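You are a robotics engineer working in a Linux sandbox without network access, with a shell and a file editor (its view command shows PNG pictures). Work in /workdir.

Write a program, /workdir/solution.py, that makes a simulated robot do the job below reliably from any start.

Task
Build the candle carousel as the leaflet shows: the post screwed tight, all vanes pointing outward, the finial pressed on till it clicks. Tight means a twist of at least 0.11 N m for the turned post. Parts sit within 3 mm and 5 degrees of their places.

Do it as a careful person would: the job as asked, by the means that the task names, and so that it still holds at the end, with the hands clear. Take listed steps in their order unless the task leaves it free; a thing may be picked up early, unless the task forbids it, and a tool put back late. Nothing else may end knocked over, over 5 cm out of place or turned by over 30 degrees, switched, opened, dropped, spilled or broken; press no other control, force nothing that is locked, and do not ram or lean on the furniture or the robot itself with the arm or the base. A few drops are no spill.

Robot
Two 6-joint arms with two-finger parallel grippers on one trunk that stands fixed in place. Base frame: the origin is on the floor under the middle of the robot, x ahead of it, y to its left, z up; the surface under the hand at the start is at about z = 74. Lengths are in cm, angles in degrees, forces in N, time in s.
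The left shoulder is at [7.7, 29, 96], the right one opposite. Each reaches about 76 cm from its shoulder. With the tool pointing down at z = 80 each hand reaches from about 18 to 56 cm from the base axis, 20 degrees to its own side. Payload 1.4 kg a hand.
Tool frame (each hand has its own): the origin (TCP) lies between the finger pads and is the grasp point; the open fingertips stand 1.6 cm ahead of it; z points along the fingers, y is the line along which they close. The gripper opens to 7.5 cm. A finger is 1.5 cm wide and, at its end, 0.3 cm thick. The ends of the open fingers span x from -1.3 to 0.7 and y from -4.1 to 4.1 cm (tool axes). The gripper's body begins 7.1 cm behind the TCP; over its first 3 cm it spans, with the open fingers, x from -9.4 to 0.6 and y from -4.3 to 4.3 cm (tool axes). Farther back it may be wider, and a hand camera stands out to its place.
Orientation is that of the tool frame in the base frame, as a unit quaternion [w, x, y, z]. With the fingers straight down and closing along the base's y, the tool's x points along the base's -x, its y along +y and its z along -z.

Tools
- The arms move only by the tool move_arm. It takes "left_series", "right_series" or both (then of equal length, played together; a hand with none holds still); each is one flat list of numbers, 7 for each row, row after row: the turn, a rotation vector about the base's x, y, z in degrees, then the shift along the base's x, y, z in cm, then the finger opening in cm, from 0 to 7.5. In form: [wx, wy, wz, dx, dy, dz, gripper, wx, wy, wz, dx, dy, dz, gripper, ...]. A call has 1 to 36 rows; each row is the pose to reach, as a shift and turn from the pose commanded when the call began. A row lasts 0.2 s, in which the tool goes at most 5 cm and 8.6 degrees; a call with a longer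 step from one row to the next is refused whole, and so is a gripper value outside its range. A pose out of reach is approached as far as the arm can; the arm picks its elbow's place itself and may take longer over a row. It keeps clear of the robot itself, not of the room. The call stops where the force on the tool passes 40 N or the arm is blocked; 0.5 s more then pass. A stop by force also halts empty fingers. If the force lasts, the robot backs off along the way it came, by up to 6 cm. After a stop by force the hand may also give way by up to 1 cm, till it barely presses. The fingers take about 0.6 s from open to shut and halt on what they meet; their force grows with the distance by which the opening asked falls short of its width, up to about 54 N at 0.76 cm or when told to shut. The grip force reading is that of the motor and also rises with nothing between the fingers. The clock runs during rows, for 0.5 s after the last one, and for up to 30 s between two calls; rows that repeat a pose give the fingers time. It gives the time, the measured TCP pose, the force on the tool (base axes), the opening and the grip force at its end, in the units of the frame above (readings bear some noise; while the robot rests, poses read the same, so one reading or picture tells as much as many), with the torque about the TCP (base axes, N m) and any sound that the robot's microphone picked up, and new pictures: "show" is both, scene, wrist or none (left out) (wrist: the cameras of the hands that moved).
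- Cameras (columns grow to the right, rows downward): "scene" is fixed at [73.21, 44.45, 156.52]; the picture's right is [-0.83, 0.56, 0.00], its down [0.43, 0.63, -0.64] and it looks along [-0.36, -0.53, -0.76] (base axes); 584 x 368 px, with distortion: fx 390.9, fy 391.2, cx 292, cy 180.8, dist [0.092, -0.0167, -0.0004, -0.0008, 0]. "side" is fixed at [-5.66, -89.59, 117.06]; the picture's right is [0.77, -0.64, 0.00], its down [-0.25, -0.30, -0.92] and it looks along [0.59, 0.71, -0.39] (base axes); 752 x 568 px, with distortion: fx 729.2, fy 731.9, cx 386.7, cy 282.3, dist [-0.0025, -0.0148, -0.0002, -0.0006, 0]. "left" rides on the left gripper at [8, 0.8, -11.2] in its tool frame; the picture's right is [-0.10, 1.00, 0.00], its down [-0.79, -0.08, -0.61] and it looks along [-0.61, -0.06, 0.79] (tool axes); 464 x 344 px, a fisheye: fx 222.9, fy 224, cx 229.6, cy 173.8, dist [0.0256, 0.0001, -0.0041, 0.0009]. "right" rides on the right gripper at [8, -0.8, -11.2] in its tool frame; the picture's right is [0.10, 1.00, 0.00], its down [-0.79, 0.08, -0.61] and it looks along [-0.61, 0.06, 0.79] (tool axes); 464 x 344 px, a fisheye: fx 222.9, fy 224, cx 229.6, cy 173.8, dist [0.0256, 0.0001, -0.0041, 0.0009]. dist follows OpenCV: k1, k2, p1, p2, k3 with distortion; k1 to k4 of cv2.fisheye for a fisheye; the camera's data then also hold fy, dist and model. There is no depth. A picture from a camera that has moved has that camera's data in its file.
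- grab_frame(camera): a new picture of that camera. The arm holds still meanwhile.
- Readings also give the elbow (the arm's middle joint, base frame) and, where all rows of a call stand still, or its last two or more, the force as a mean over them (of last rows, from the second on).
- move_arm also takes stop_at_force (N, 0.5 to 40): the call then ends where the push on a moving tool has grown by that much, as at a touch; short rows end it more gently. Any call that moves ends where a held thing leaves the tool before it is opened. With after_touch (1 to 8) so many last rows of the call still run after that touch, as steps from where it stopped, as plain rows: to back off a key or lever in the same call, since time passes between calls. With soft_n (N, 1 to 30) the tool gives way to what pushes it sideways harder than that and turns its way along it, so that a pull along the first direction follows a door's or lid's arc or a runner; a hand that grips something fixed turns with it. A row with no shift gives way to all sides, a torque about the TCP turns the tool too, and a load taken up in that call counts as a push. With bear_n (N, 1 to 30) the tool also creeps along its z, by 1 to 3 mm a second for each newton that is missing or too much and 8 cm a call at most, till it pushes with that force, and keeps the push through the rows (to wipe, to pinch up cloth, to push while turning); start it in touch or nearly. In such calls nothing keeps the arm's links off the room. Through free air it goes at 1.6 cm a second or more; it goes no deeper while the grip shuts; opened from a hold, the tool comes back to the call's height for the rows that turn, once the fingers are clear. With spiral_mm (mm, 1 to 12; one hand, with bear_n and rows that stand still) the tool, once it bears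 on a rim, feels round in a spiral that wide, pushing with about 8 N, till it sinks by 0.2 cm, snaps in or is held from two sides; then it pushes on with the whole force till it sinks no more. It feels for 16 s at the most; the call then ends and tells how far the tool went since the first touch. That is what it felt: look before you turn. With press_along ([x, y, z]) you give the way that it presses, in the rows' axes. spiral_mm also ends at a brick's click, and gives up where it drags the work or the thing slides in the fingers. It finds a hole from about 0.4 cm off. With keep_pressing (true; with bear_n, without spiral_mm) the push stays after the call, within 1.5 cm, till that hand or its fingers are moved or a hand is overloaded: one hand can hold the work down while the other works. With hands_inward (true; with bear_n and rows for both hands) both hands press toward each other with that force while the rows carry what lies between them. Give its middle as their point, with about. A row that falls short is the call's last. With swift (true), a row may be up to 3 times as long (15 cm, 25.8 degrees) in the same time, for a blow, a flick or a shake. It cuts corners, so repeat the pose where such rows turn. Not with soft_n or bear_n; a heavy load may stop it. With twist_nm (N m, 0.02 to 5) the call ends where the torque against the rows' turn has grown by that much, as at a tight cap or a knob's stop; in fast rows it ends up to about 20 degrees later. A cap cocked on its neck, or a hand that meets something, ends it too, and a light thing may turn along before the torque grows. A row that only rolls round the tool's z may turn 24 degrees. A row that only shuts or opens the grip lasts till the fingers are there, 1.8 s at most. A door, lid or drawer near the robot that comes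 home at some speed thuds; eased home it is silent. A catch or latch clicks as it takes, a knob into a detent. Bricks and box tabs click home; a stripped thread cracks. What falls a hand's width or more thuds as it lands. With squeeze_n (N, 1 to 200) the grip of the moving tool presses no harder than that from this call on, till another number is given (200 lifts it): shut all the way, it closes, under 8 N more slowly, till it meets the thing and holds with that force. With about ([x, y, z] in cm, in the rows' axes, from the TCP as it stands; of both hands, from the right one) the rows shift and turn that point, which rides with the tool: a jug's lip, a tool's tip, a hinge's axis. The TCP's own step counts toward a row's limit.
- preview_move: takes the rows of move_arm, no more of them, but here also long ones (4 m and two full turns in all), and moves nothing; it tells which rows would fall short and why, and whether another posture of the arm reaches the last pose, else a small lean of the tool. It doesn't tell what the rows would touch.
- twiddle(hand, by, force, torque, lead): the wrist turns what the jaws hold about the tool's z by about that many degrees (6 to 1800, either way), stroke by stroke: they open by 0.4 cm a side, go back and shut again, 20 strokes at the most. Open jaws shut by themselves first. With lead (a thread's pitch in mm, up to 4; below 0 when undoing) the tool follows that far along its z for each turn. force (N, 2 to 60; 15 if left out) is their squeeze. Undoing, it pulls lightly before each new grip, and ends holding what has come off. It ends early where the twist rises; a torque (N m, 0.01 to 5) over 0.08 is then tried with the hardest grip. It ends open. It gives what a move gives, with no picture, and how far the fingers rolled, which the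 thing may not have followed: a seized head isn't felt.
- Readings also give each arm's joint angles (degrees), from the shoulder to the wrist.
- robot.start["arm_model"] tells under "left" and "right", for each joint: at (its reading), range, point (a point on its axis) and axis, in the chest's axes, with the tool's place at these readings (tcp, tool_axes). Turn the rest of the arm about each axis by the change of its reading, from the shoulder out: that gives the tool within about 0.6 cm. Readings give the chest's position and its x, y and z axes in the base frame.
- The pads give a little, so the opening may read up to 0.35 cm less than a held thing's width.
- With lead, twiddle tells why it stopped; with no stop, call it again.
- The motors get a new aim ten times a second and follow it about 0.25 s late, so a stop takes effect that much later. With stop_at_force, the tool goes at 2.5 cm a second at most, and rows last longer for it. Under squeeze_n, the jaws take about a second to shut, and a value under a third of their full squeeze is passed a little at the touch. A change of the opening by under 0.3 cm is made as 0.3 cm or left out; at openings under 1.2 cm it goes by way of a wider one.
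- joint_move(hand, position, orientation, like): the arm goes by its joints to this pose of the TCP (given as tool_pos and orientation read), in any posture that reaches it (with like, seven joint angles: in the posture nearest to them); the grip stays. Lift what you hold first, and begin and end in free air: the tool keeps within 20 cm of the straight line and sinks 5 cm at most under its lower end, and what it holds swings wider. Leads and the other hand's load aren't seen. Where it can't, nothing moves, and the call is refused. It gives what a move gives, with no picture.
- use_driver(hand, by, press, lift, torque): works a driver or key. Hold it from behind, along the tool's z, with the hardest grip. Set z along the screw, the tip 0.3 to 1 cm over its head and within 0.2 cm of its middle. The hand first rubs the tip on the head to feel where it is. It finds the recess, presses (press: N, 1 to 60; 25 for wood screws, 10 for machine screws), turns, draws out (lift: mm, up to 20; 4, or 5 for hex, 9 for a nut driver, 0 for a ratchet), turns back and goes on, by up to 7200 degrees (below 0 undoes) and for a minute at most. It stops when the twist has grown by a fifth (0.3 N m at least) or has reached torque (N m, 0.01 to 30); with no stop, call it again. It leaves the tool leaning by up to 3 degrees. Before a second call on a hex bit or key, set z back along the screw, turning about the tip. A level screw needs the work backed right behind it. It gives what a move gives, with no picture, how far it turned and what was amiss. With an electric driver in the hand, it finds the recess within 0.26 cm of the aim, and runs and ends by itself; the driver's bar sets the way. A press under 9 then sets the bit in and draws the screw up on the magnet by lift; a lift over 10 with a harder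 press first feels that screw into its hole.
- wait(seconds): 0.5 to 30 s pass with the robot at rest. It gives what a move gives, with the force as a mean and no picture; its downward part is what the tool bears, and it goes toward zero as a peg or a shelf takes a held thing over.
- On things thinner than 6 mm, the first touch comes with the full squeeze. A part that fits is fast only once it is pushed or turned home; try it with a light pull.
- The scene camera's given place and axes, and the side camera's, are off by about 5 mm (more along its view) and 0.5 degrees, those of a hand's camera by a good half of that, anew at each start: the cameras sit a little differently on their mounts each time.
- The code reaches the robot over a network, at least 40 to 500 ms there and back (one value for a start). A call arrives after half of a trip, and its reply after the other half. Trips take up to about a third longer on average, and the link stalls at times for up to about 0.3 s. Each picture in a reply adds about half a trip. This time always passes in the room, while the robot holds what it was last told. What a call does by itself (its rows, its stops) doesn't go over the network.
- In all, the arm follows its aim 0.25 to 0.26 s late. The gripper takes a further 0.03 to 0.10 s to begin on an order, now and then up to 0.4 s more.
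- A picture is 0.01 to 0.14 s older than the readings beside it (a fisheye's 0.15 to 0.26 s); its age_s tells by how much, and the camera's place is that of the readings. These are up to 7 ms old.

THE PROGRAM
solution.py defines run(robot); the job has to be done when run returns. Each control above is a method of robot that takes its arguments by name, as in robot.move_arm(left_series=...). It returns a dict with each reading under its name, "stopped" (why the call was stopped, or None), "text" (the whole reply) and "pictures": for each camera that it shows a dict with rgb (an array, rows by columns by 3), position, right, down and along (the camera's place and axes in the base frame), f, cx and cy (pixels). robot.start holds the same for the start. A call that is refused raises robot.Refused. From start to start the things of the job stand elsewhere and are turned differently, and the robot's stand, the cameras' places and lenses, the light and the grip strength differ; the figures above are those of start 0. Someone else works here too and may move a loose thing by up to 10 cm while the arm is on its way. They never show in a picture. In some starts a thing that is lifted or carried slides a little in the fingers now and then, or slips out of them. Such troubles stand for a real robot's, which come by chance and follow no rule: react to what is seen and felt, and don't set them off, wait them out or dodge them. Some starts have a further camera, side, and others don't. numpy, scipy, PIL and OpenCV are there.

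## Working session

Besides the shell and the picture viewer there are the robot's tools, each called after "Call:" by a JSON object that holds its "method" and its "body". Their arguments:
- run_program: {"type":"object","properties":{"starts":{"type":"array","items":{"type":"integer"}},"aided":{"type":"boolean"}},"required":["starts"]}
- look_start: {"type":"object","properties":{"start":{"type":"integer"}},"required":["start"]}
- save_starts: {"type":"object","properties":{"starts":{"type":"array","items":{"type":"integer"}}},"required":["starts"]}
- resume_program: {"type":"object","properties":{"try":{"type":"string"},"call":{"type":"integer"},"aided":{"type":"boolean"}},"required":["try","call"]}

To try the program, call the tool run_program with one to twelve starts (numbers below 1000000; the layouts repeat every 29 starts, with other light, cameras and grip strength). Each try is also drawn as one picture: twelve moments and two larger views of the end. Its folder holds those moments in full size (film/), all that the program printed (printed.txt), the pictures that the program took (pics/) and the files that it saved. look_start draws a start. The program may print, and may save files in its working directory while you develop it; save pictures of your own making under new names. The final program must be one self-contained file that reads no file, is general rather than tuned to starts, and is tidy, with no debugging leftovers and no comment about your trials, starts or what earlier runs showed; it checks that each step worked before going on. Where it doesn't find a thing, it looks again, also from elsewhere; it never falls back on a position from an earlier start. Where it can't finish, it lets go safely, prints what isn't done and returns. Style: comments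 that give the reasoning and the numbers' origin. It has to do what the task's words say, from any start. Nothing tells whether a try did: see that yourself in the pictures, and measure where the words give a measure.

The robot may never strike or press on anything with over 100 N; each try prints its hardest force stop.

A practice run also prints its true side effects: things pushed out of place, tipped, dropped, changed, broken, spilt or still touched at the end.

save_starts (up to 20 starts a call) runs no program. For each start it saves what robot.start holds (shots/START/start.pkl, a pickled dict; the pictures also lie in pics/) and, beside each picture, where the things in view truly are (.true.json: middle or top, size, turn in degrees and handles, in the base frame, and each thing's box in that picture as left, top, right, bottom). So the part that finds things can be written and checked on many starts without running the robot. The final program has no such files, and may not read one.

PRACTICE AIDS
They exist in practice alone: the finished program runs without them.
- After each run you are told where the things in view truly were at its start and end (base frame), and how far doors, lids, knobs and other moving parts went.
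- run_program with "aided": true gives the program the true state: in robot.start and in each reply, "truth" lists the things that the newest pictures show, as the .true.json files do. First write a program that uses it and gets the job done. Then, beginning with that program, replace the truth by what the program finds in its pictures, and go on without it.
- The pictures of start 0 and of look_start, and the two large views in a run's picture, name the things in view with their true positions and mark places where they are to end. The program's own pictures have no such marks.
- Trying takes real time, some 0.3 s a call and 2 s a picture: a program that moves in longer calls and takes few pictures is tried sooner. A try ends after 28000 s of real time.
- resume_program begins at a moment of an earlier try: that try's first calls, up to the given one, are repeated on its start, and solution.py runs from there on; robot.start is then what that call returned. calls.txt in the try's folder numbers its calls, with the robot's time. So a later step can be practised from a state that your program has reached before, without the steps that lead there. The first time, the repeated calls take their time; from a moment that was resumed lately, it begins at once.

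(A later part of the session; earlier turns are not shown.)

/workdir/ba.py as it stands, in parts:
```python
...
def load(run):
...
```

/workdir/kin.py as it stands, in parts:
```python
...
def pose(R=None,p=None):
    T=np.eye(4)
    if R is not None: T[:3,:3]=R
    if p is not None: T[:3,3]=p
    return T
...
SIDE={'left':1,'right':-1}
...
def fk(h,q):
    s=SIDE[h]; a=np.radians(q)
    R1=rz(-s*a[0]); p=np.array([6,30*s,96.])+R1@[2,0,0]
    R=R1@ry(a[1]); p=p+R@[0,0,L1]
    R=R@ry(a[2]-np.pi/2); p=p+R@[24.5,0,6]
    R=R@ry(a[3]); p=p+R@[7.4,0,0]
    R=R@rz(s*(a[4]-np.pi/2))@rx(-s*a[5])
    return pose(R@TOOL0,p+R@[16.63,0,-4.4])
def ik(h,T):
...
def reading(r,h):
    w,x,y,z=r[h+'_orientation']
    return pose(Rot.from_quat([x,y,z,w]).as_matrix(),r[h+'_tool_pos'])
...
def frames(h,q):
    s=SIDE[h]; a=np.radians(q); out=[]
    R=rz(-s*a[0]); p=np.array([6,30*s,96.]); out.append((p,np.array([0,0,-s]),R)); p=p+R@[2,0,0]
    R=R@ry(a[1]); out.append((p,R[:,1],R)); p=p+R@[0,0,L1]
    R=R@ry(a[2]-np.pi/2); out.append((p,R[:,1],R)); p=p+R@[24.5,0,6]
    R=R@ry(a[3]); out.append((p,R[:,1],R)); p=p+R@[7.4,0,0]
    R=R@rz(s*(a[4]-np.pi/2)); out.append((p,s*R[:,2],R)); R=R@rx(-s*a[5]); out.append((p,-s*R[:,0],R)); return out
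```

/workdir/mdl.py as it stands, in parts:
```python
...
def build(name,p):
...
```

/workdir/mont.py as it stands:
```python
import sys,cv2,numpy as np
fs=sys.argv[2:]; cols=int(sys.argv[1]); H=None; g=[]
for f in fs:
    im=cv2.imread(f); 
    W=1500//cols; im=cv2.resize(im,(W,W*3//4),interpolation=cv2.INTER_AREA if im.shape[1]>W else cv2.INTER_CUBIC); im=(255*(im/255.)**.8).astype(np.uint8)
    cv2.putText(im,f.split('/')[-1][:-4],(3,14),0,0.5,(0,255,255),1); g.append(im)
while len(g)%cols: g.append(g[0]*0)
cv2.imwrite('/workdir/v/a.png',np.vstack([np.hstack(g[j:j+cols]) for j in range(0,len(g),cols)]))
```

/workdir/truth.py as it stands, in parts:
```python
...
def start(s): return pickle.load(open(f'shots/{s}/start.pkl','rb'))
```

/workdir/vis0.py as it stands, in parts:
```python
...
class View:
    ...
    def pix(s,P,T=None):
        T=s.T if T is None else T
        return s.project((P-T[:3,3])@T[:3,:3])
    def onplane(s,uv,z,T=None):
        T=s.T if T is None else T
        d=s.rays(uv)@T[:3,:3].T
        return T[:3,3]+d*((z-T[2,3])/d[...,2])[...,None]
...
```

View /workdir/v/a.png

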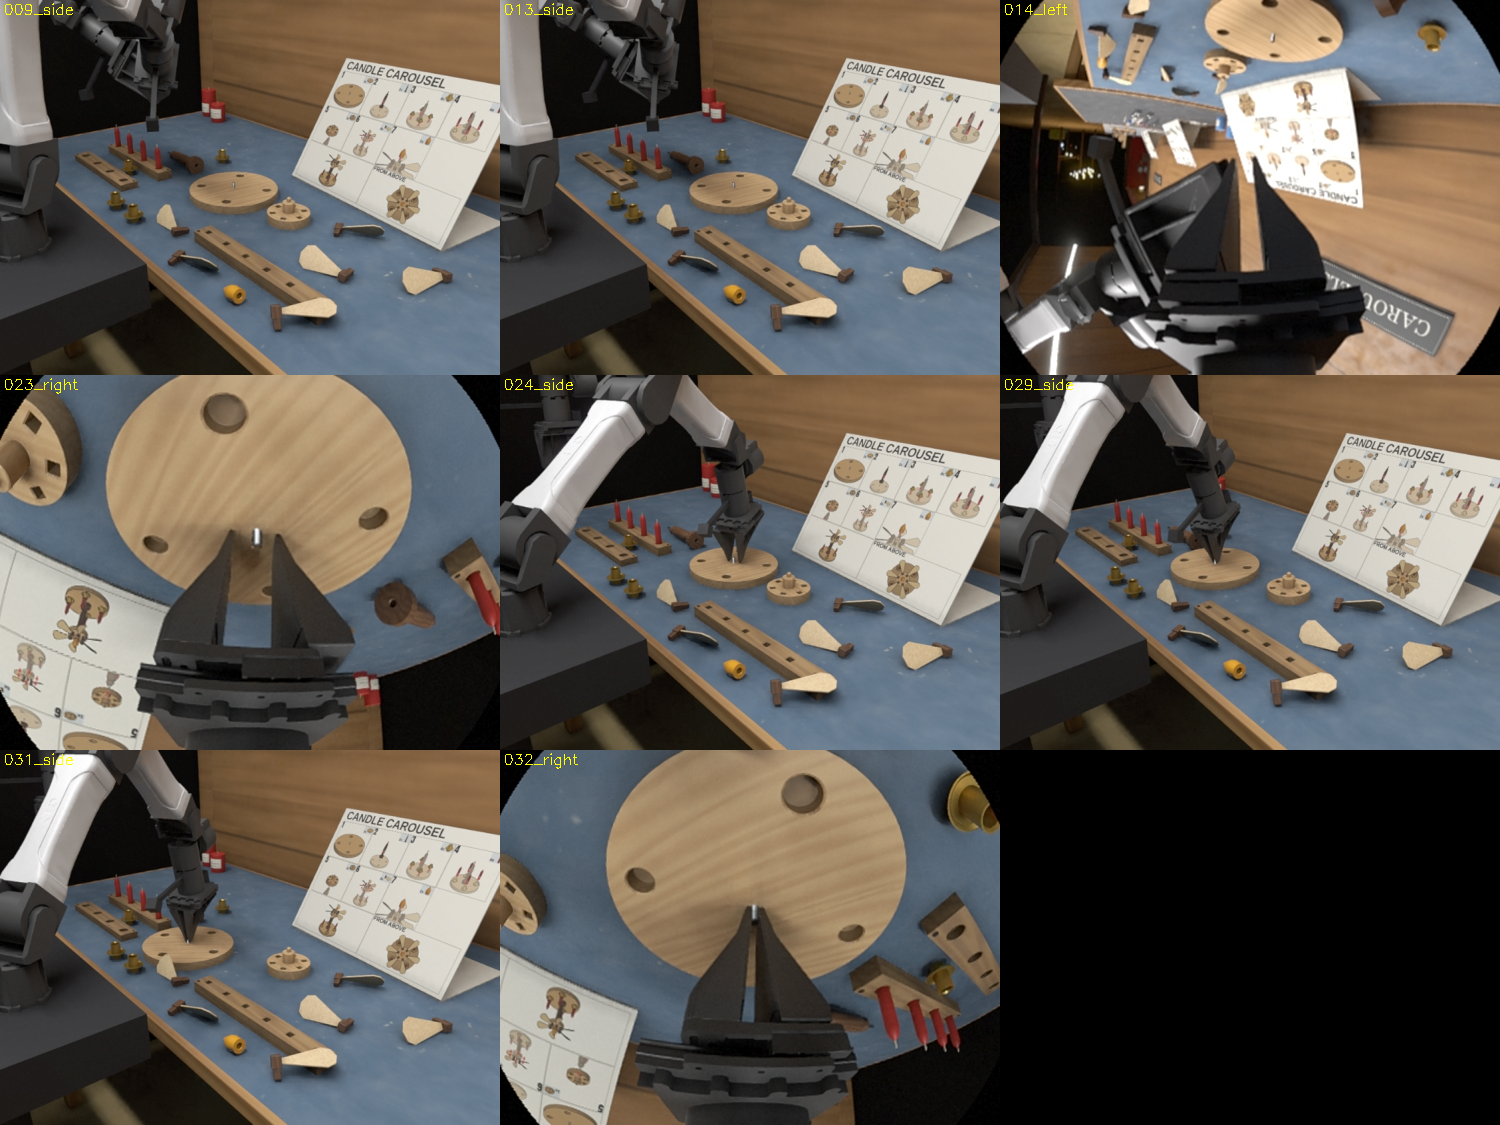

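```bash
cd /workdir
cat runs/006_start0/solution.py; cat > t9.py <<'E'
from kin import *
import pickle
np.set_printoptions(precision=3,suppress=True,linewidth=170)
for s in(0,1):
    L=pickle.load(open(f'runs/006_start{s}/log.pkl','rb'))
    print(len(L),type(L[3][0]),{k:v for k,v in L[3][1].items() if k.startswith('left')} if s==0 else '')
    for h in SIDE:
        E=[];Tq=[];Q=[]
        for c,r in L:
            qc=ik(h,c[h]); q=ik(h,reading(r,h)); F=frames(h,q); tp=reading(r,h)[:3,3]
            tau=np.array([(np.cross(tp-a,r[h+'_ft_force'])/100+r[h+'_moment'])@b for a,b,_ in F])
            E.append(np.radians(qc-q)); Tq.append(tau); Q.append(q)
        E=np.array(E);Tq=np.array(Tq)
        print(h,'K',np.array([np.polyfit(E[:,j],Tq[:,j],1) for j in range(6)]).T, 'corr',np.array([np.corrcoef(E[:,j],Tq[:,j])[0,1] for j in range(6)]))
        print('  lo',np.degrees(np.percentile(E,3,axis=0)),'hi',np.degrees(np.percentile(E,97,axis=0)))
p=pickle.load(open('shots/0/start.pkl','rb'))['pictures']['left']; print({k:v for k,v in p.items() if k!='rgb'})
E
python3 t9.py
```

```text
import sys,os,time
sys.path.insert(0,'/workdir')
from mot import *
def run(robot):
    m=M(robot); t0=time.time(); rng=np.random.default_rng(1)
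    cmd={h:m.T(h) for h in SIDE}; out=[]
    def send(path,**k):
        ser={}
        for h in SIDE:
            T0=cmd[h]; o=[]
            for T in path[h]: o+=list(np.degrees(Rot.from_matrix(T[:3,:3]@T0[:3,:3].T).as_rotvec()))+list(T[:3,3]-T0[:3,3])+[7.5]
            ser[h+'_series']=[float(x) for x in o]; cmd[h]=path[h][-1]
        r=robot.move_arm(**ser,**k)
        if r['stopped']: print(r['stopped'])
        out.append(({h:cmd[h].copy() for h in SIDE},{k:v for k,v in r.items() if k not in('truth','pictures','text')}))
    goal={'left':pose(DOWN,[44,22,90]),'right':pose(ry(-.6)@DOWN,[55,-20,88])}
    send({h:[pose(Rot.from_rotvec(Rot.from_matrix(goal[h][:3,:3]@cmd[h][:3,:3].T).as_rotvec()*k/10).as_matrix()@cmd[h][:3,:3],cmd[h][:3,3]+(goal[h][:3,3]-cmd[h][:3,3])*k/10) for k in range(1,11)] for h in SIDE})
    q={h:ik(h,goal[h]) for h in SIDE}
    for i in range(3): send({h:[fk(h,q[h])] for h in SIDE})
    seq=[.25]*14+[-.25]*22+[.1]*30+[0]*2+[-2,0,2,0,-1,0,1,0]
    for d in seq:
        for h in SIDE: q[h]=q[h]+d*np.array([1,1,-1,1,1,1])
        send({h:[fk(h,q[h])] for h in SIDE})
    pickle.dump(out,open('log.pkl','wb')); print(time.time()-t0)
80 <class 'dict'> {'left_tool_pos': [43.58, 22.11, 90.56], 'left_orientation': [0.004, -0.005, 1.0, 0.008], 'left_ft_force': [-11.2, 1.2, -2.3], 'left_mean force': [-10.45, 1.52, -2.42], 'left_moment': [0.1, -0.03, 0.09], 'left_finger_gap': 7.5, 'left_grasp_force': 0.0, 'left_joint angles': [11.0, 36.0, 0.0, 74.0, 69.7, 90.9, 11.6], 'left_elbow': [23.21, 26.71, 117.38], "left joints allow a turn about the tool's z of": [130.0, -110.0]}
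left K [[ -28.358   36.634 -168.208  123.514    4.15   -11.606]
 [  -0.018    0.402   -0.559    0.243    0.04    -0.022]] corr [-0.714  0.762 -0.868  0.843  0.444 -0.89 ]
  lo [-0.551 -1.872 -1.284 -1.123 -1.16  -0.927] hi [0.733 1.572 1.03  1.042 1.152 0.96 ]
right K [[ -74.838   25.764 -128.45    79.046   10.766  -14.296]
 [  -0.013    0.515    0.036    0.523   -0.022    0.001]] corr [-0.895  0.725 -0.939  0.71   0.788 -0.911]
  lo [-0.594 -2.242 -1.963 -1.531 -1.13  -0.837] hi [0.58  1.916 1.44  1.147 1.081 0.967]
80 <class 'dict'> 
left K [[ -28.883   35.22  -145.821  105.851    7.626  -13.122]
 [  -0.026    0.401   -0.543    0.196    0.016   -0.002]] corr [-0.797  0.819 -0.892  0.851  0.747 -0.97 ]
  lo [-0.682 -1.972 -1.672 -1.169 -1.09  -0.969] hi [0.753 1.738 0.954 1.284 1.127 1.028]
right K [[ -64.497   31.697 -142.384   66.681   11.017  -13.3  ]
 [   0.016    0.565   -0.073    0.545   -0.008    0.009]] corr [-0.917  0.839 -0.924  0.658  0.841 -0.962]
  lo [-0.624 -2.265 -1.529 -1.619 -0.988 -0.962] hi [0.741 1.597 1.266 1.308 1.258 1.173]
{'position': array([ 23.08,  13.38, 106.87]), 'right': array([0.103, 0.995, 0.006]), 'down': array([ 0.777, -0.085,  0.624]), 'along': array([ 0.621, -0.059, -0.782]), 'f': 222.9, 'cx': 229.6, 'cy': 173.8, 'fy': 224.0, 'dist': array([ 0.026,  0.   , -0.004,  0.001]), 'model': 'fisheye', 'age_s': 0.236}
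```

```bash
cd /workdir; cat > t9.py <<'E'
from kin import *
import pickle
np.set_printoptions(precision=2,suppress=True,linewidth=170)
for s in(0,1):
    L=pickle.load(open(f'runs/006_start{s}/log.pkl','rb'))
    for h in SIDE:
        E=[];A=[];B=[]
        for c,r in L:
            qc=ik(h,c[h]); q=ik(h,reading(r,h)); F=frames(h,q); tp=reading(r,h)[:3,3]
            A.append([np.cross(tp-a,r[h+'_ft_force'])/100@b for a,b,_ in F]); B.append([r[h+'_moment']@b for a,b,_ in F])
            E.append(np.radians(qc-q))
        E,A,B=map(np.array,(E,A,B))
        for j in range(6):
            X=np.c_[A[:,j],B[:,j],np.ones(len(A))]; c=np.linalg.lstsq(X,E[:,j],rcond=None)[0]
            print(s,h,j,1/c[:2],'r',np.corrcoef(X@c,E[:,j])[0,1].round(2),'sdA',A[:,j].std().round(2),'sdB',B[:,j].std().round(2))
    break
E
python3 t9.py
```

```text
0 left 0 [-143.29   12.47] r 0.9 sdA 0.35 sdB 0.06
0 left 1 [116.86  -9.99] r 0.8 sdA 1.05 sdB 0.08
0 left 2 [-237.08  197.56] r 0.87 sdA 2.46 sdB 0.08
0 left 3 [570.92  -9.51] r 0.92 sdA 1.87 sdB 0.08
0 left 4 [75.6 -7. ] r 0.97 sdA 0.18 sdB 0.08
0 left 5 [-47.77  -6.67] r 0.94 sdA 0.1 sdB 0.06
0 right 0 [-274.13   20.03] r 0.95 sdA 0.7 sdB 0.09
0 right 1 [ 51.13 119.26] r 0.73 sdA 0.88 sdB 0.09
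0 right 2 [-126.5   -20.89] r 0.95 sdA 2.46 sdB 0.09
0 right 3 [840.31  -6.83] r 0.92 sdA 1.77 sdB 0.09
0 right 4 [54.03 -8.8 ] r 0.95 sdA 0.25 sdB 0.08
0 right 5 [-34.46  -7.92] r 0.94 sdA 0.12 sdB 0.06
```

```bash
mkdir -p /workdir/src; cd /workdir; cat > src/10_geometry.py <<'E'
import cv2
import numpy as np
from scipy import ndimage
from scipy.sparse.csgraph import dijkstra
from scipy.spatial import ConvexHull
from scipy.spatial.distance import cdist
from scipy.spatial.transform import Rotation

TABLE = 74.0    # height of the bench, from the task; the calibration refers the arms to it
X, Y, Z = range(3)
UP = np.array([0.0, 0.0, 1.0])


class Failed(Exception):
    """A step did not work; the caller looks again and retries, or gives up."""


# ---------------------------------------------------------------------------------------------
# Poses: 4 x 4 matrices, in cm and degrees. Most helpers take whole stacks of them.
# ---------------------------------------------------------------------------------------------

def norm(v):
    return np.sqrt((v * v).sum(-1))


def unit(v):
    v = np.asarray(v, float)
    return v / (norm(v)[..., None] + 1e-12)


def shift(x=0.0, y=0.0, z=0.0):
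    T = np.zeros(np.broadcast(x, y, z).shape + (4, 4)) + np.eye(4)
    T[..., 0, 3], T[..., 1, 3], T[..., 2, 3] = x, y, z
    return T


def turn(axis, degrees):
    a = np.radians(degrees)
    T = np.zeros(np.shape(a) + (4, 4)) + np.eye(4)
    i, j = (axis + 1) % 3, (axis + 2) % 3
    T[..., i, i] = T[..., j, j] = np.cos(a)
    T[..., j, i], T[..., i, j] = np.sin(a), -np.sin(a)
    return T


def frame(x, z, origin):
    """The pose with this z axis, and its x axis as near to x as can be."""
    z = unit(z)
    y = unit(np.cross(z, x))
    T = shift(*np.moveaxis(origin + 0 * y, -1, 0))
    T[..., :3, 0], T[..., :3, 1], T[..., :3, 2] = np.cross(y, z), y, z
    return T


def inverse(T):
    out = np.zeros(T.shape) + np.eye(4)
    out[..., :3, :3] = np.swapaxes(T[..., :3, :3], -1, -2)
    out[..., :3, 3:] = -out[..., :3, :3] @ T[..., :3, 3:]
    return out


def moved(T, points):
    return points @ np.swapaxes(T[..., :3, :3], -1, -2) + T[..., None, :3, 3]


def motion(step):
    """Six numbers (rotation vector in degrees, shift) as a pose."""
    step = np.asarray(step, float)
    T = shift(step[..., 3], step[..., 4], step[..., 5])
    T[..., :3, :3] = Rotation.from_rotvec(np.radians(step[..., :3])).as_matrix()
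    return T


def numbers(T):
    """The inverse of motion()."""
    return np.concatenate([np.degrees(Rotation.from_matrix(T[..., :3, :3]).as_rotvec()), T[..., :3, 3]], -1)


def between(A, B, count):
    """Poses on the straight way from A to B, without A."""
    return A @ motion(np.linspace(0, 1, count + 1)[1:, None] * numbers(inverse(A) @ B))


def angle(a, b):
    return np.degrees(np.arccos(np.clip((unit(a) * unit(b)).sum(-1), -1, 1)))


def grid(*axes):
    """All combinations of the given values, one flat array for each."""
    return [a.ravel() for a in np.meshgrid(*axes, indexing="ij")]


# ---------------------------------------------------------------------------------------------
# Convex solids. They answer two questions: what would touch, and what hides what.
# ---------------------------------------------------------------------------------------------

class Solids:
    SIDES = 18      # enough for a 16-sided drum with its two ends

    def __init__(self, planes, balls):
        self.planes, self.balls = planes, balls     # n.p <= d for each plane; bounding spheres

    @classmethod
    def around(cls, *clouds):
        """One convex hull for each cloud of corner points."""
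        planes, balls = np.zeros((len(clouds), cls.SIDES, 4)), np.zeros((len(clouds), 4))
        for k, cloud in enumerate(clouds):
            cloud = np.asarray(cloud, float)
            faces = ConvexHull(cloud).equations[:, :3]
            faces = faces[np.triu(faces @ faces.T > 0.9999, 1).sum(0) == 0]
            # Spare planes box the hull in, which keeps distances honest beyond sharp edges.
            normals = np.resize(np.vstack([faces, np.eye(3), -np.eye(3)]), (cls.SIDES, 3))
            planes[k] = np.c_[normals, (normals @ cloud.T).max(1)]
            middle = (cloud.min(0) + cloud.max(0)) / 2
            balls[k] = np.r_[middle, norm(cloud - middle).max()]
        return cls(planes, balls)

    @classmethod
    def join(cls, many):
        many = [cls.around()] + list(many)
        return cls(np.concatenate([s.planes for s in many]), np.concatenate([s.balls for s in many]))

    def at(self, T):
        normals = self.planes[..., :3] @ T[:3, :3].T
        planes = np.concatenate([normals, (self.planes[..., 3] + normals @ T[:3, 3])[..., None]], -1)
        return Solids(planes, np.c_[moved(T, self.balls[:, :3]), self.balls[:, 3]])

    def clearance(self, balls, reach=3.0):
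        """Least distance, up to reach, for each set of spheres (..., n, 4)."""
        flat = balls.reshape(-1, 4)
        out = np.full(len(flat), reach)
        for at in range(0, len(flat), 4000):
            part = flat[at:at + 4000]
            i, j = np.nonzero(cdist(part[:, :3], self.balls[:, :3]) < part[:, 3:] + self.balls[:, 3] + reach)
            planes = self.planes[j]
            depth = ((planes[..., :3] @ part[i, :3, None])[..., 0] - planes[..., 3]).max(1)
            np.minimum.at(out, at + i, depth - part[i, 3])
        return out.reshape(balls.shape[:-1]).min(-1)

    def hide(self, points, eye):
        """Which points have a solid between them and the eye."""
        to_ball, to_point = self.balls[:, :3] - eye, points - eye
        along = unit(to_point) @ to_ball.T
        i, j = np.nonzero(((to_ball ** 2).sum(1) - np.maximum(along, 0) ** 2 < self.balls[:, 3] ** 2)
                          & (along - self.balls[:, 3] < norm(to_point)[:, None]))
        planes = self.planes[j]
        a = (planes[..., :3] @ points[i, :, None])[..., 0] - planes[..., 3] + 0.03
        b = (self.planes[..., :3] @ eye - self.planes[..., 3] + 0.03)[j]
        cut = a / np.where(a == b, 1e-9, a - b)
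        enters = np.where(a > 0, np.where(b > 0, 2, cut), 0).max(1)
        leaves = np.where((a <= 0) & (b > 0), cut, 1).min(1)
        out = np.zeros(len(points), bool)
        out[i[enters < leaves]] = True
        return out


def box(xs, ys, zs):
    return np.stack(grid(xs, ys, zs), -1).astype(float)


def circle(radius, z, count=16, phase=0.0):
    a = (np.arange(count) + phase) * 2 * np.pi / count
    return np.c_[radius * np.cos(a), radius * np.sin(a), np.full(count, z)]


def drum(radius, z0, z1):
    return np.vstack([circle(radius, z0), circle(radius, z1)])


def spheres(points, radius=0.0):
    points = np.asarray(points, float)
    return np.c_[points, np.full(len(points), radius)]


def carried(T, balls):
    """Spheres moved by a pose or by a stack of poses."""
    points = moved(T, balls[:, :3])
    return np.concatenate([points, np.broadcast_to(balls[:, 3:], points.shape[:-1] + (1,))], -1)
E
cat > src/20_kinematics.py <<'E'


# ---------------------------------------------------------------------------------------------
# The arms' build. Link lengths and joint ranges are those of robot.start["arm_model"].
# ---------------------------------------------------------------------------------------------

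SIDES = {"left": 1, "right": -1}
UPPER_ARM, FOREARM, WRIST_LINK, HAND = 26.4, (24.5, 0.0, 6.0), 7.4, (16.63, 0.0, -4.4)
JOINT_RANGE = np.array([[-148, -88, 2, -88, 2, -118], [173, 118, 175, 88, 178, 118]], float)
# The range that is planned in: room is left for the servo's offsets, and the wrist keeps away
# from its stretched ends, where the tool pose no longer tells the joints apart.
PLAN_RANGE = np.array([[-80, -35, 8, -82, 14, -110], [95, 105, 160, 82, 166, 110]], float)


def links(side, q):
    """The frames of the five links and of the tool, for joint angles (..., 6)."""
    out = [shift(6, 30 * side, 96) @ turn(Z, -side * q[..., 0])]
    out.append(out[-1] @ shift(x=2) @ turn(Y, q[..., 1]))
    out.append(out[-1] @ shift(z=UPPER_ARM) @ turn(Y, q[..., 2] - 90))
    out.append(out[-1] @ shift(*FOREARM) @ turn(Y, q[..., 3]))
    out.append(out[-1] @ shift(x=WRIST_LINK) @ turn(Z, side * (q[..., 4] - 90)))
    out.append(out[-1] @ turn(X, -side * q[..., 5]) @ (shift(*HAND) @ turn(Y, 90)))
    return out


def joints_for(side, T):
    """Joint angles for tool poses, elbow up; NaN where a pose is too far."""
    wrist = T[..., :3, 3] - HAND[0] * T[..., :3, 2] + HAND[2] * T[..., :3, 0] - [6, 30 * side, 96]
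    swing = np.arctan2(wrist[..., 1], wrist[..., 0])
    M = turn(Z, -np.degrees(swing)) @ T @ turn(Y, -90)
    pitch = np.arctan2(-M[..., 2, 0], M[..., 0, 0])
    out = np.hypot(wrist[..., 0], wrist[..., 1]) - 2 - WRIST_LINK * np.cos(pitch)
    up = wrist[..., 2] + WRIST_LINK * np.sin(pitch)
    span = np.hypot(out, up)
    cosine = (UPPER_ARM ** 2 + span ** 2 - np.dot(FOREARM, FOREARM)) / (2 * UPPER_ARM * span)
    upper = np.arctan2(up, out) + np.arccos(np.where(np.abs(cosine) < 1, cosine, np.nan))
    fore = np.arctan2(FOREARM[2], FOREARM[0]) - np.arctan2(up - UPPER_ARM * np.sin(upper),
                                                           out - UPPER_ARM * np.cos(upper))
    return np.degrees(np.stack([-side * swing, np.pi / 2 - upper, fore + upper,
                                (pitch - fore + np.pi) % (2 * np.pi) - np.pi,
                                np.pi / 2 + side * np.arcsin(np.clip(M[..., 1, 0], -1, 1)),
                                -side * np.arctan2(-M[..., 1, 2], M[..., 1, 1])], -1))


def joint_axes(side, q):
    """A point on each joint's axis, and the axis' direction; both (..., 6, 3)."""
    F = links(side, q)
    points = [f[..., :3, 3] for f in F[:5]] + [F[4][..., :3, 3]]
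    axes = [-side * F[0][..., :3, 2]] + [f[..., :3, 1] for f in F[1:4]]
    axes += [side * F[4][..., :3, 2], -side * F[4][..., :3, 0]]
    return np.stack(points, -2), np.stack(axes, -2)


def weight_torques(side, q):
    """About what the arm's own weight asks of each joint, in N m. Light arms bend under it."""
    F = links(side, q)
    points, axes = joint_axes(side, q)
    out = np.zeros(np.shape(q))
    for link, newtons, centre in ((1, 14.4, (0, 0, 13)), (2, 9.6, (12, 0, 5.4)), (3, 8.5, (6.3, 0, 0.3)),
                                  (4, 5.4, (7.5, 0, 0))):
        lever = (F[link] @ np.r_[centre, 1])[..., None, :3] - points
        torque = newtons * (lever[..., 0] * axes[..., 1] - lever[..., 1] * axes[..., 0]) / 100
        out[..., :link + 1] += torque[..., :link + 1]
    return out


def spare_range(q):
    """Degrees left to the nearest end of the planned range; below 0 for a pose out of reach."""
    return np.nan_to_num(np.minimum(q - PLAN_RANGE[0], PLAN_RANGE[1] - q).min(-1), nan=-99.0)


def read_pose(reply, name):
    w, x, y, z = reply[name + "_orientation"]
    T = shift(*reply[name + "_tool_pos"])
    T[:3, :3] = Rotation.from_quat([x, y, z, w]).as_matrix()
    return T


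# A finger in cross sections: (z, its back's x, its thickness), measured in the hand cameras'
# pictures and rounded up to the task's figures. Its front is straight, at x = FINGER_FRONT.
FINGER = ((1.55, -0.7, 0.3), (0.23, -1.85, 0.45), (-1.27, -2.8, 0.7), (-3.2, -4.1, 1.5), (-5.6, -7.5, 2.45))
FINGER_FRONT = 0.65


def finger_clouds():
    """Corner points of the +y finger's convex pieces, its pad at y = 0."""
    ring = [box((back, FINGER_FRONT), (0, thick), (z,)) for z, back, thick in FINGER]
    return [np.vstack(pair) for pair in zip(ring, ring[1:])]


def finger_points():
    """Points on the +y finger's skin, densest at the tip."""
    z, back, thick = np.array(FINGER[::-1]).T
    return np.vstack([box(np.linspace(np.interp(at, z, back), FINGER_FRONT, across),
                          (0, np.interp(at, z, thick)), (at,))
                      for at, across in ((1.55, 3), (0.9, 4), (0.23, 4), (-0.6, 4), (-1.5, 4), (-2.6, 4),
                                         (-4.0, 4), (-5.6, 4))])


FINGER_SOLIDS, FINGER_POINTS = Solids.around(*finger_clouds()), spheres(finger_points())
MIRROR = np.diag([1.0, -1.0, 1.0, 1.0])
# The gripper's body, its motor and the camera's boom (tool frame), as solids and as spheres.
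BODY_SOLIDS = Solids.around(box((-9.6, 0.9), (-5.2, 5.2), (-10.2, -5.6)), drum(3.6, -17, -10) + [-4.4, 0, 0])
CAMERA_SOLIDS = Solids.around(box((6.2, 9.9), (-2.3, 2.3), (-13.2, -9.6)), box((-1, 7), (-1.3, 1.3), (-13, -10.4)))
BODY_SPHERES = np.vstack([spheres(box((-8.2, -5.7, -3.1, -0.5), (-3.9, -1.3, 1.3, 3.9), (-7.2, -9.2)), 1.7),
                          spheres(box((-4.4,), (0,), (-11.5, -14, -16.6)), 4.0),
                          spheres(box((1, 2.8, 4.6), (0,), (-11.7,)), 1.3), [[8.1, 0, -11.4, 2.4]]])
# The links, each in its own frame: shoulder, upper arm, forearm, and the link to the wrist.
LINK_SOLIDS = [Solids.around(box((-5, 6.5), (-5.5, 5.5), (-12, 4.5))),
               Solids.around(box((-4, 4), (-5, 5), (0, 30.5))),
               Solids.around(box((-3.5, 27.5), (-4.5, 4.5), (1.5, 9.5))),
               Solids.around(box((0, 10.5), (-3.8, 3.8), (-3.5, 7.5)))]
LINK_SPHERES = [np.zeros((0, 4)), spheres(box((0,), (0,), (14, 20, 26.4)), 5.0),
                spheres(box((3, 8.5, 14, 19.5, 24.5), (0,), (6,)), 4.4), spheres([(3, 0, 2), (7.4, 0, 4.5)], 4.0)]


def hand_solids(gap, camera=True):
    finger = FINGER_SOLIDS.at(shift(y=gap / 2))
    return Solids.join([finger, finger.at(MIRROR), BODY_SOLIDS] + [CAMERA_SOLIDS] * camera)


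def hand_spheres(gap):
    finger = FINGER_POINTS + [0, gap / 2, 0, 0]
    return np.vstack([finger, finger * [1, -1, 1, 1], BODY_SPHERES])
E
cat > build.sh <<'E'
#!/bin/bash
# usage: build.sh [devfile]  -> core.py (all of src), solution.py (core + devfile)
cd /workdir; cat src/*.py > core.py; cp core.py solution.py
if [ -n "$1" ]; then cat dev/common.py >> solution.py; cat dev/$1.py >> solution.py; fi
python3 -c "import ast;ast.parse(open('solution.py').read())"
E
chmod +x build.sh; mkdir -p dev; ./build.sh; cat > t10.py <<'E'
import core as c, kin, numpy as np, pickle, cv2,time
from vis0 import View
q=np.array([20,30,80,50,70,30.])
for h,s in c.SIDES.items():
    T=c.links(s,q)[-1]; print(np.abs(T-kin.fk(h,q)).max(), c.joints_for(s,T), c.weight_torques(s,q))
t=time.time(); [c.links(1,q) for _ in range(100)]; print((time.time()-t)*10,'ms')
L=pickle.load(open('runs/007_start0/log.pkl','rb'))
G=[]
def ov(r,cam,z,crop):
    v=View(r['pictures'][cam]); im=cv2.resize(v.rgb,None,fx=z,fy=z,interpolation=cv2.INTER_CUBIC); im=(255*(im/255.)**.5).astype(np.uint8)
    for h,s in c.SIDES.items():
        if h==cam: continue
        q=c.joints_for(s,kin.reading(r,h)); F=c.links(s,q)
        B=np.vstack([c.carried(F[5],c.hand_spheres(r[h+'_finger_gap']))]+[c.carried(F[i],c.LINK_SPHERES[i]) for i in (1,2,3)])
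        uv=v.pix(B[:,:3]); d=np.linalg.norm(B[:,:3]-v.T[:3,3],axis=1)
        for p,rr in zip(uv,B[:,3]/d*v.f[0]): cv2.circle(im,(int(p[0]*z),int(p[1]*z)),max(1,int(rr*z)),(0,255,0),1)
    return im
S=[r for t,r in L if 'side' in r.get('pictures',{})]
d=pickle.load(open('shots/0/start.pkl','rb'))
G=[ov(d,'side',1.3,0),ov(S[2],'side',1.3,0)]
W=[r for t,r in L if 'left' in r.get('pictures',{})]
a=cv2.resize(ov(W[1],'left',2,0),G[0].shape[1::-1]); b=cv2.resize(ov(d,'scene',2,0),G[0].shape[1::-1])
cv2.imwrite('v/a.png',np.vstack([np.hstack(G),np.hstack([a,b])])[...,::-1])
print(d['arm_model']['left'])
E
python3 t10.py
```

```text
8.881784197001252e-16 [20. 30. 80. 50. 70. 30.] [0.         9.25714685 5.21914685 0.47394969 0.13016449 0.        ]
8.881784197001252e-16 [20. 30. 80. 50. 70. 30.] [0.         9.25714685 5.21914685 0.47394969 0.13016449 0.        ]
0.07283210754394531 ms
{'at': [30.74, 15.33, 0.0, 91.95, 72.11, 90.6, 30.44], 'range': [[-148.0, 173.0], [-88.0, 118.0], [0.0, 0.0], [2.0, 175.0], [-88.0, 88.0], [2.0, 178.0], [-118.0, 118.0]], 'point': [[6.0, 30.0, -4.09], [7.72, 28.98, 0.0], [7.72, 28.98, 0.0], [13.72, 25.41, 25.46], [35.36, 12.54, 23.91], [38.82, 10.48, 16.55], [35.48, 12.51, 12.98]], 'axis': [[0.0, 0.0, -1.0], [0.5111, 0.8595, 0.0], [0.0, 0.0, 0.0], [0.5111, 0.8595, 0.0], [0.5111, 0.8595, 0.0], [0.8595, -0.5111, 0.0106], [-0.0145, -0.0036, 0.9999]], 'slides': [False, False, False, False, False, False, False], 'tcp': [31.27, 12.59, -0.18], 'tool_axes': [[-0.9999, 0.0052, -0.0145], [0.0052, 1.0, 0.0037], [0.0145, 0.0036, -0.9999]]}
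```

View /workdir/v/a.png

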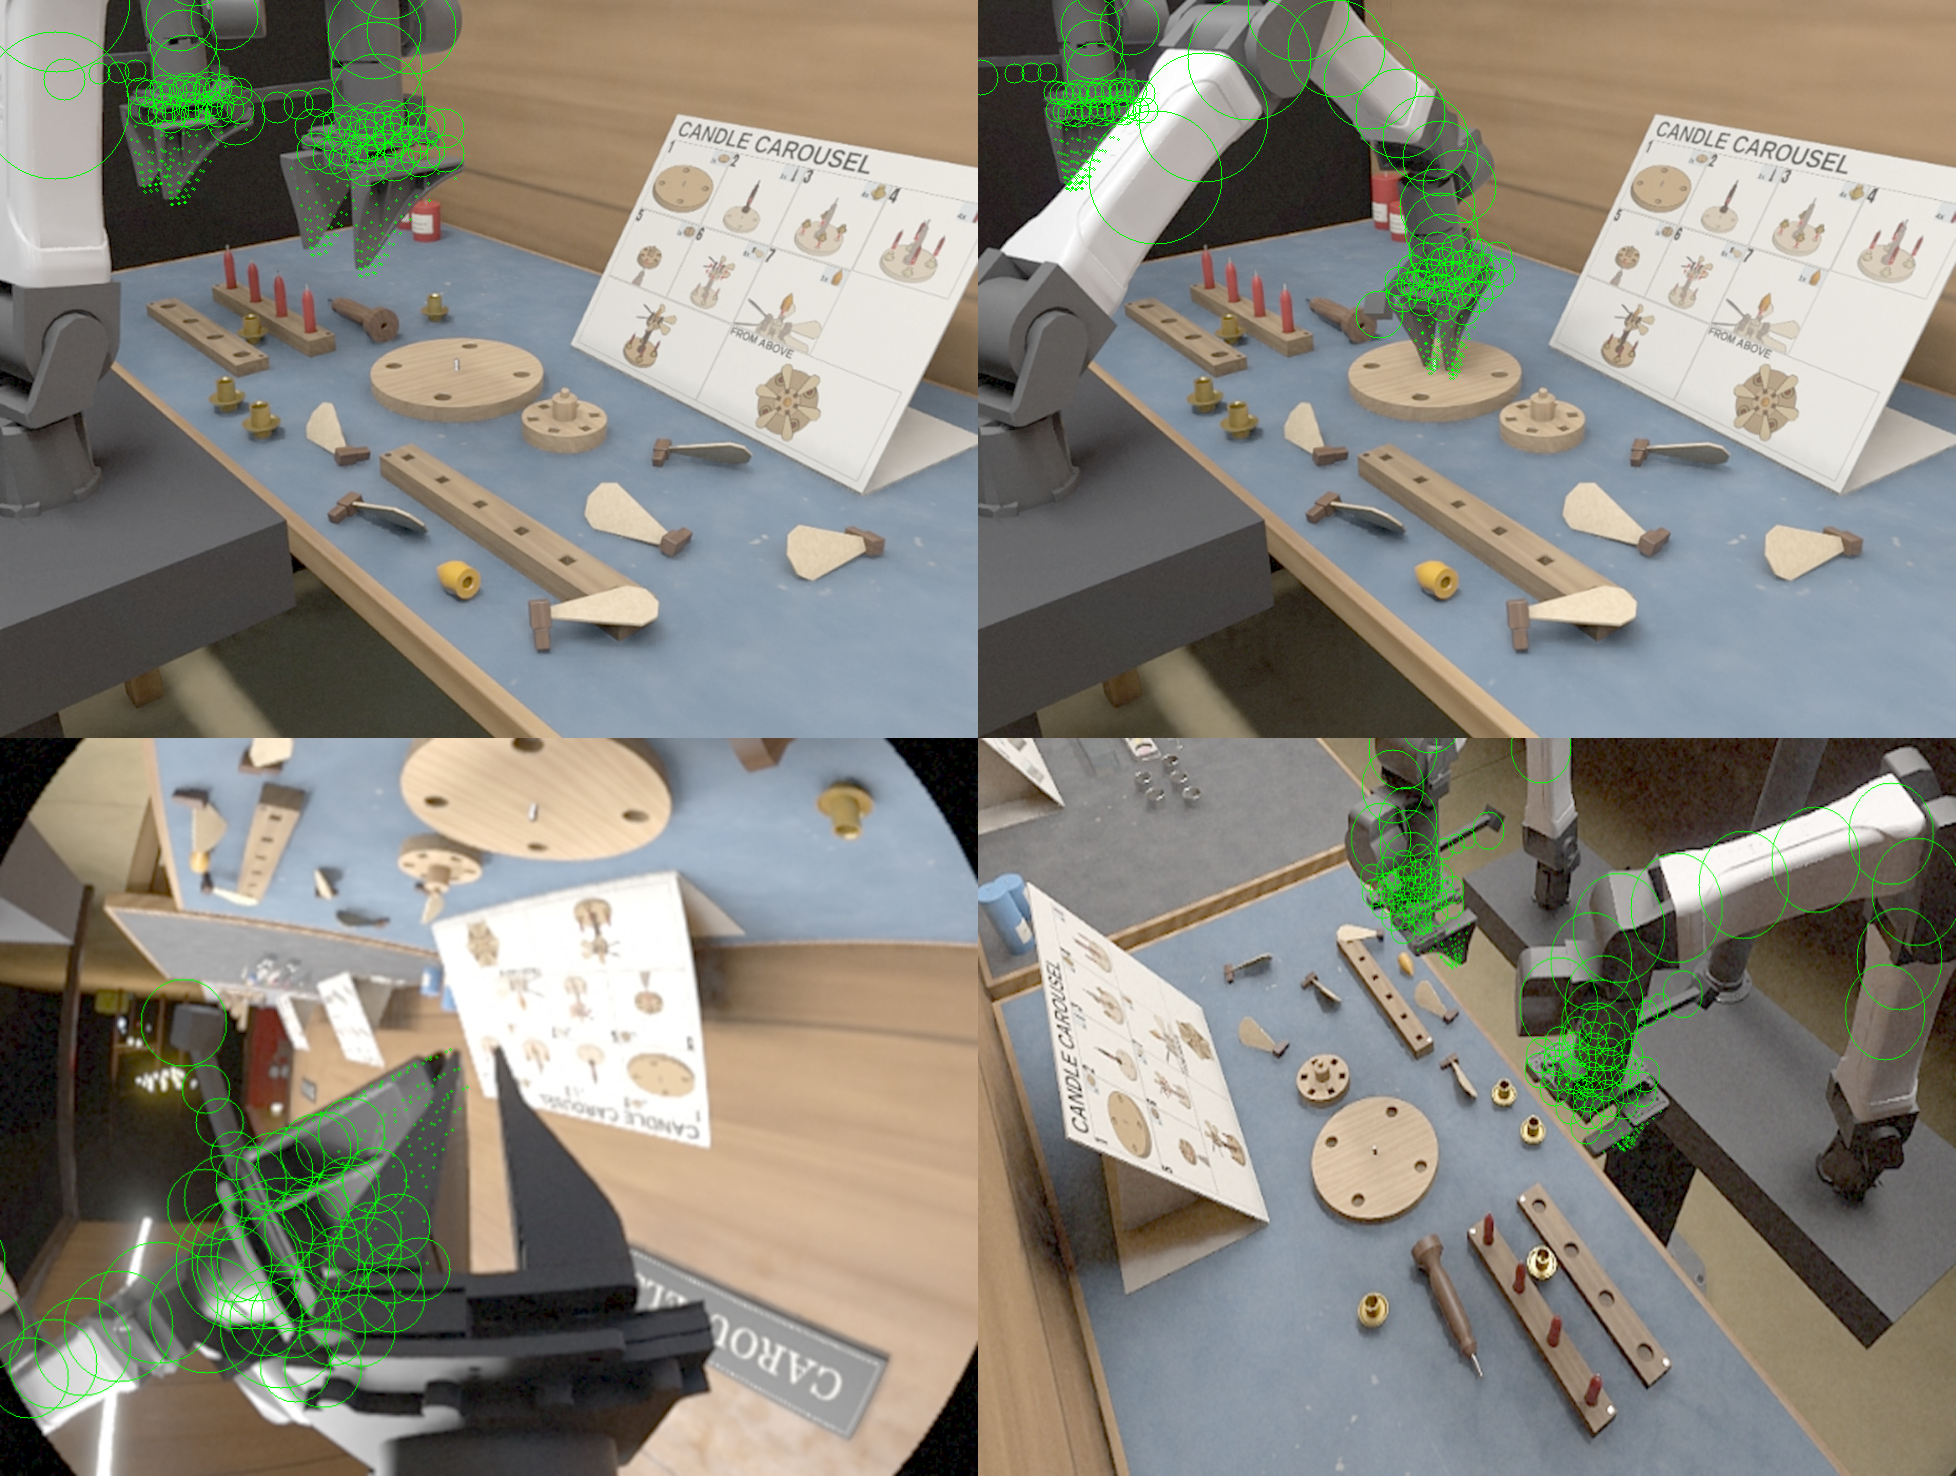

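```bash
cd /workdir; cat > src/30_arm.py <<'E'


# ---------------------------------------------------------------------------------------------
# One arm: where it truly is, and how to bring it somewhere in spite of its soft, sticky joints.
# ---------------------------------------------------------------------------------------------

# What lies between the motors' readings and the camera, fitted anew at each start: the stand's
# tilt and place, the joints' zeros, their bend per N m, the camera's seat, and the gears' play.
STAND, ZERO, BEND, SEAT, PLAY = (slice(6 * k, 6 * k + 6) for k in range(5))
USUAL_ERRORS = np.r_[np.zeros(12), 0, 0.02, 0.05, 0.6, 0.5, 0, np.zeros(6), -0.15, -0.06, -0.04, -0.12, -0.15, -0.11]
ERROR_SPREAD = np.r_[1.0, 1.2, 0.4, 0.4, 0.4, 0.5, 0.8, 1.2, 1.2, 2, 2, 3, 1e-3, 0.05, 0.08, 0.3, 0.3, 1e-3,
                     0.3, 0.3, 0.3, 0.25, 0.25, 0.4, np.full(6, 0.05)]
# A joint starts to move once its aim leads it by about so many degrees (friction over stiffness).
STICTION = np.array([0.58, 1.6, 1.15, 1.05, 1.0, 0.9])
STIFFNESS = np.radians([80, 80, 80, 10, 10, 10])    # N m per degree
ROW_CM, ROW_DEGREES, ROWS = 4.8, 8.2, 36            # just inside move_arm's limits


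class Arm:
    def __init__(self, name, start):
        self.name, self.side = name, SIDES[name]
        self.errors = USUAL_ERRORS.copy()
        self.mount = inverse(read_pose(start, name)) @ picture_pose(start["pictures"][name])
        self.play = np.zeros(6)
        self.take(start)
        self.aim = self.read.copy()                     # the commanded pose, as joint angles
        self.lead = np.array([-STICTION, STICTION])     # aim less reading while moving down, up
        self.grip = self.gap                            # the commanded opening
        self.fix = np.eye(4)                            # what the last look nearby adds to the model
        self.held = None

    def take(self, reply):
        self.read = joints_for(self.side, read_pose(reply, self.name))
        self.gap = reply[self.name + "_finger_gap"]

    def bent(self, q, play, errors):
        return errors[..., ZERO] + errors[..., BEND] * weight_torques(self.side, q) + errors[..., PLAY] * play

    def stand(self, errors):
        return shift(6, 30 * self.side, 96) @ motion(errors[..., STAND]) @ shift(-6, -30 * self.side, -96)

    def camera_for(self, read, play, errors):
        tool = self.stand(errors) @ links(self.side, read + self.bent(read, play, errors))[-1]
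        return tool @ self.mount @ motion(errors[..., SEAT])

    @property
    def camera(self):
        """The camera's pose in the tool frame."""
        return self.mount @ motion(self.errors[SEAT])

    @property
    def joints(self):
        """The true joint angles. All planning is done in these."""
        return self.read + self.bent(self.read, self.play, self.errors)

    @property
    def pose(self):
        return self.frames(self.joints)[-1]

    def frames(self, joints):
        stand = self.fix @ self.stand(self.errors)
        return [stand @ F for F in links(self.side, joints)]

    def solve(self, T):
        return joints_for(self.side, inverse(self.fix @ self.stand(self.errors)) @ T)

    def spheres(self, joints, gap=None, load=None):
        """The arm at these joint angles, with a load (spheres in the tool frame), as spheres."""
        F = self.frames(joints)
        hand = [hand_spheres(self.gap if gap is None else gap)] + ([] if load is None else [load])
        return np.concatenate([carried(F[-1], np.vstack(hand))]
                              + [carried(F[k], LINK_SPHERES[k]) for k in (3, 2, 1)], -2)

    def solids(self, joints=None, gap=None):
        F = self.frames(self.joints if joints is None else joints)
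        return Solids.join([hand_solids(self.gap if gap is None else gap).at(F[-1])]
                           + [solids.at(T) for solids, T in zip(LINK_SOLIDS, F)])

    def rows(self, aims):
        """Tool poses for these aims, with as many more between them as the row limits ask."""
        aims = np.vstack([self.aim, aims])
        while True:
            T = links(self.side, aims)[-1]
            step = numbers(inverse(T[:-1]) @ T[1:])
            long = np.flatnonzero((norm(step[:, :3]) > ROW_DEGREES) | (norm(step[:, 3:]) > ROW_CM))
            if not len(long):
                return aims[1:]
            aims = np.insert(aims, long + 1, (aims[long] + aims[long + 1]) / 2, axis=0)

    def series(self, aims):
        T, now = links(self.side, aims)[-1], links(self.side, self.aim)[-1]
        rows = np.c_[numbers(T @ inverse(now))[:, :3], T[:, :3, 3] - now[:3, 3], np.full(len(T), self.grip)]
        return {self.name + "_series": rows.ravel().tolist()}

    def aims_for(self, path):
        """Aims that lead each joint by its friction, in whichever way it has to move.

        Also returns the way (-1, 0, 1) in which each joint moves last."""
        aims, way, at = [], np.zeros(6), self.joints
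        lead, at = self.aim - self.read, at.copy()
        for joints in path:
            moves = np.abs(joints - at) > 0.02
            way = np.where(moves, np.sign(joints - at), way)
            at = np.where(moves, joints, at)
            lead = np.where(way == 0, lead, np.where(way > 0, self.lead[1], self.lead[0]))
            aims.append(at - self.bent(at - self.errors[ZERO], np.where(way == 0, self.play, way), self.errors) + lead)
        return np.array(aims), way


def picture_pose(picture):
    return frame(np.array(picture["right"], float), picture["along"], np.array(picture["position"], float))
E
cat > dev/common.py <<'E'


import pickle, time, sys
np.set_printoptions(precision=2, suppress=True, linewidth=170)
E
cat > dev/servo.py <<'E'
def run(robot):
    rng=np.random.default_rng(0); log=[]
    for name in SIDES:
        a=Arm(name,robot.start); a.errors[:]=0
        def go(path,tag,learn=True):
            aims,way=a.aims_for(path); r0=a.read.copy(); lead0=a.lead.copy()
            aims=a.rows(np.vstack([aims,aims[-1]]))
            for k in range(0,len(aims),36):
                r=robot.move_arm(**a.series(aims[k:k+36])); a.aim=aims[k:k+36][-1]; a.take(r)
            if r['stopped']: print(r['stopped'])
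            for j in range(6):
                if way[j] and learn: a.lead[int(way[j]>0),j]=(a.aim-a.read)[j]
            e=numbers(a.pose@inverse(a.frames(path[-1])[-1])); e[3:]=a.pose[:3,3]-a.frames(path[-1])[-1][:3,3]
            log.append(dict(name=name,tag=tag,way=way,goal=path[-1],r0=r0,read=a.read.copy(),aim=a.aim.copy(),lead0=lead0,e=e,f=r[name+'_ft_force'],m=r[name+'_moment']))
            return norm(e[3:])
        for k in range(4):
            while True:
                T=shift(rng.uniform(36,48),a.side*rng.uniform(12,25),rng.uniform(88,94))@turn(Z,-a.side*rng.uniform(0,60))@turn(Y,180-rng.uniform(0,45))
                q=a.solve(T)
                if spare_range(q)>3 and spare_range(a.solve(shift(z=1)@T))>3: break
            u=np.linspace(0,1,11)[1:,None]; u=u*u*(3-2*u)
            go(a.joints+u*(q-a.joints),'far')
            for i in range(4): go(q[None],'settle')
            for m in range(3):
                T=shift(*rng.normal(0,0.15,3))@T; q=a.solve(T)
                for i in range(3): go(q[None],'corr%d'%i)
            T2=shift(z=-1.5)@T; go(a.solve(between(a.pose,T2,5)),'down'); go(a.solve(T2)[None],'settle')
        go(a.joints+u*(a.solve(shift(30,25*a.side,95)@turn(Y,180))-a.joints),'far')
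    pickle.dump(log,open('log.pkl','wb'))
    r=robot.preview_move(left_series=[0,0,0,-10,-22,0,7.5]); print({k:v for k,v in r.items() if k!='truth'})
    r=robot.preview_move(left_series=[0,0,0,2,0,0,7.5]); print({k:v for k,v in r.items() if k!='truth'})
E
./build.sh servo; cat > t11.py <<'E'
from vis0 import *
import pickle
d=pickle.load(open('shots/0/start.pkl','rb')); v=View(d['pictures']['side']); s=View(d['pictures']['scene'])
for z in (84,86,88,90): print(z,v.pix(np.array([6,-30,z])).round()*1.3, v.onplane(np.array([[290,518]])/1.3,z).round(1), s.onplane(np.array([[1870-978,1315-738],[1725-978,1000-738],[1465-978,880-738]])/[978/584,738/368],z).round(1).tolist())
E
python3 t11.py
```

```text
84 [ 58.5 520. ] [[ 17.8 -39.5  84. ]] [[15.7, 41.8, 84.0], [-5.0, 2.3, 84.0], [14.0, -44.0, 84.0]]
86 [ 52.  492.7] [[ 16.4 -42.5  86. ]] [[17.3, 41.9, 86.0], [-2.9, 3.5, 86.0], [15.6, -41.5, 86.0]]
88 [ 46.8 465.4] [[ 14.9 -45.6  88. ]] [[18.9, 42.0, 88.0], [-0.7, 4.6, 88.0], [17.2, -39.1, 88.0]]
90 [ 40.3 436.8] [[ 13.5 -48.6  90. ]] [[20.5, 42.0, 90.0], [1.5, 5.8, 90.0], [18.9, -36.7, 90.0]]
```

Call:
{"method": "run_program", "body": {"starts": [0], "aided": true}}

```text
start 0: the program ran to its end; ended at 170 s after 132 calls; force stops 0; side effects: none; picture: runs/008_start0/film.png
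truly, at the start (base frame, cm): round carousel base middle [52.4, -12.8, 75.5], turned -4.0 degrees; brass candle socket middle [62.7, 5.5, 75.6], turned 167.0 degrees; small red taper middle [45.4, 28.8, 78.0], turned -90.0 degrees; brass candle socket middle [30.1, -2.5, 75.6], turned 57.0 degrees; small red taper middle [45.4, 21.6, 78.0], turned -90.0 degrees; brass candle socket middle [40.7, 13.4, 75.6], turned -101.0 degrees; small red taper middle [45.4, 14.4, 78.0], turned -90.0 degrees; brass candle socket middle [30.1, -10.2, 75.6], turned 79.0 degrees; small red taper middle [45.4, 7.2, 78.0], turned -90.0 degrees; vane hub middle [53.3, -29.1, 76.4], turned -92.0 degrees; wooden vane middle [34.6, -17.0, 75.3], turned 81.0 degrees; wooden vane middle [33.6, -53.1, 75.8], turned -33.0 degrees; wooden vane middle [45.7, -45.8, 75.3], turned 100.0 degrees; wooden vane middle [29.6, -32.0, 75.3], turned -76.0 degrees; wooden vane middle [58.4, -42.2, 75.3], turned -62.0 degrees; wooden vane middle [54.3, -58.1, 75.3], turned 164.0 degrees
truly, at the end (base frame, cm): round carousel base middle [52.4, -12.8, 75.5], turned -4.0 degrees; brass candle socket middle [62.7, 5.5, 75.6], turned 167.0 degrees; small red taper middle [45.4, 28.8, 78.0], turned -90.0 degrees; brass candle socket middle [30.1, -2.5, 75.6], turned 57.0 degrees; small red taper middle [45.4, 21.6, 78.0], turned -90.0 degrees; brass candle socket middle [40.7, 13.4, 75.6], turned -101.0 degrees; small red taper middle [45.4, 14.4, 78.0], turned -90.0 degrees; brass candle socket middle [30.1, -10.2, 75.6], turned 79.0 degrees; small red taper middle [45.4, 7.2, 78.0], turned -90.0 degrees; vane hub middle [53.3, -29.1, 76.4], turned -92.0 degrees; wooden vane middle [34.6, -17.0,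 75.3], turned 81.0 degrees; wooden vane middle [33.6, -53.1, 75.8], turned -33.0 degrees; wooden vane middle [45.7, -45.8, 75.3], turned 100.0 degrees; wooden vane middle [29.6, -32.0, 75.3], turned -76.0 degrees; wooden vane middle [58.4, -42.2, 75.3], turned -62.0 degrees; wooden vane middle [54.3, -58.1, 75.3], turned 164.0 degrees
{'stopped': None, 'text': 'every row is in reach', 'every row is in reach': '', 'pictures': {}}
{'stopped': None, 'text': 'every row is in reach', 'every row is in reach': '', 'pictures': {}}
```

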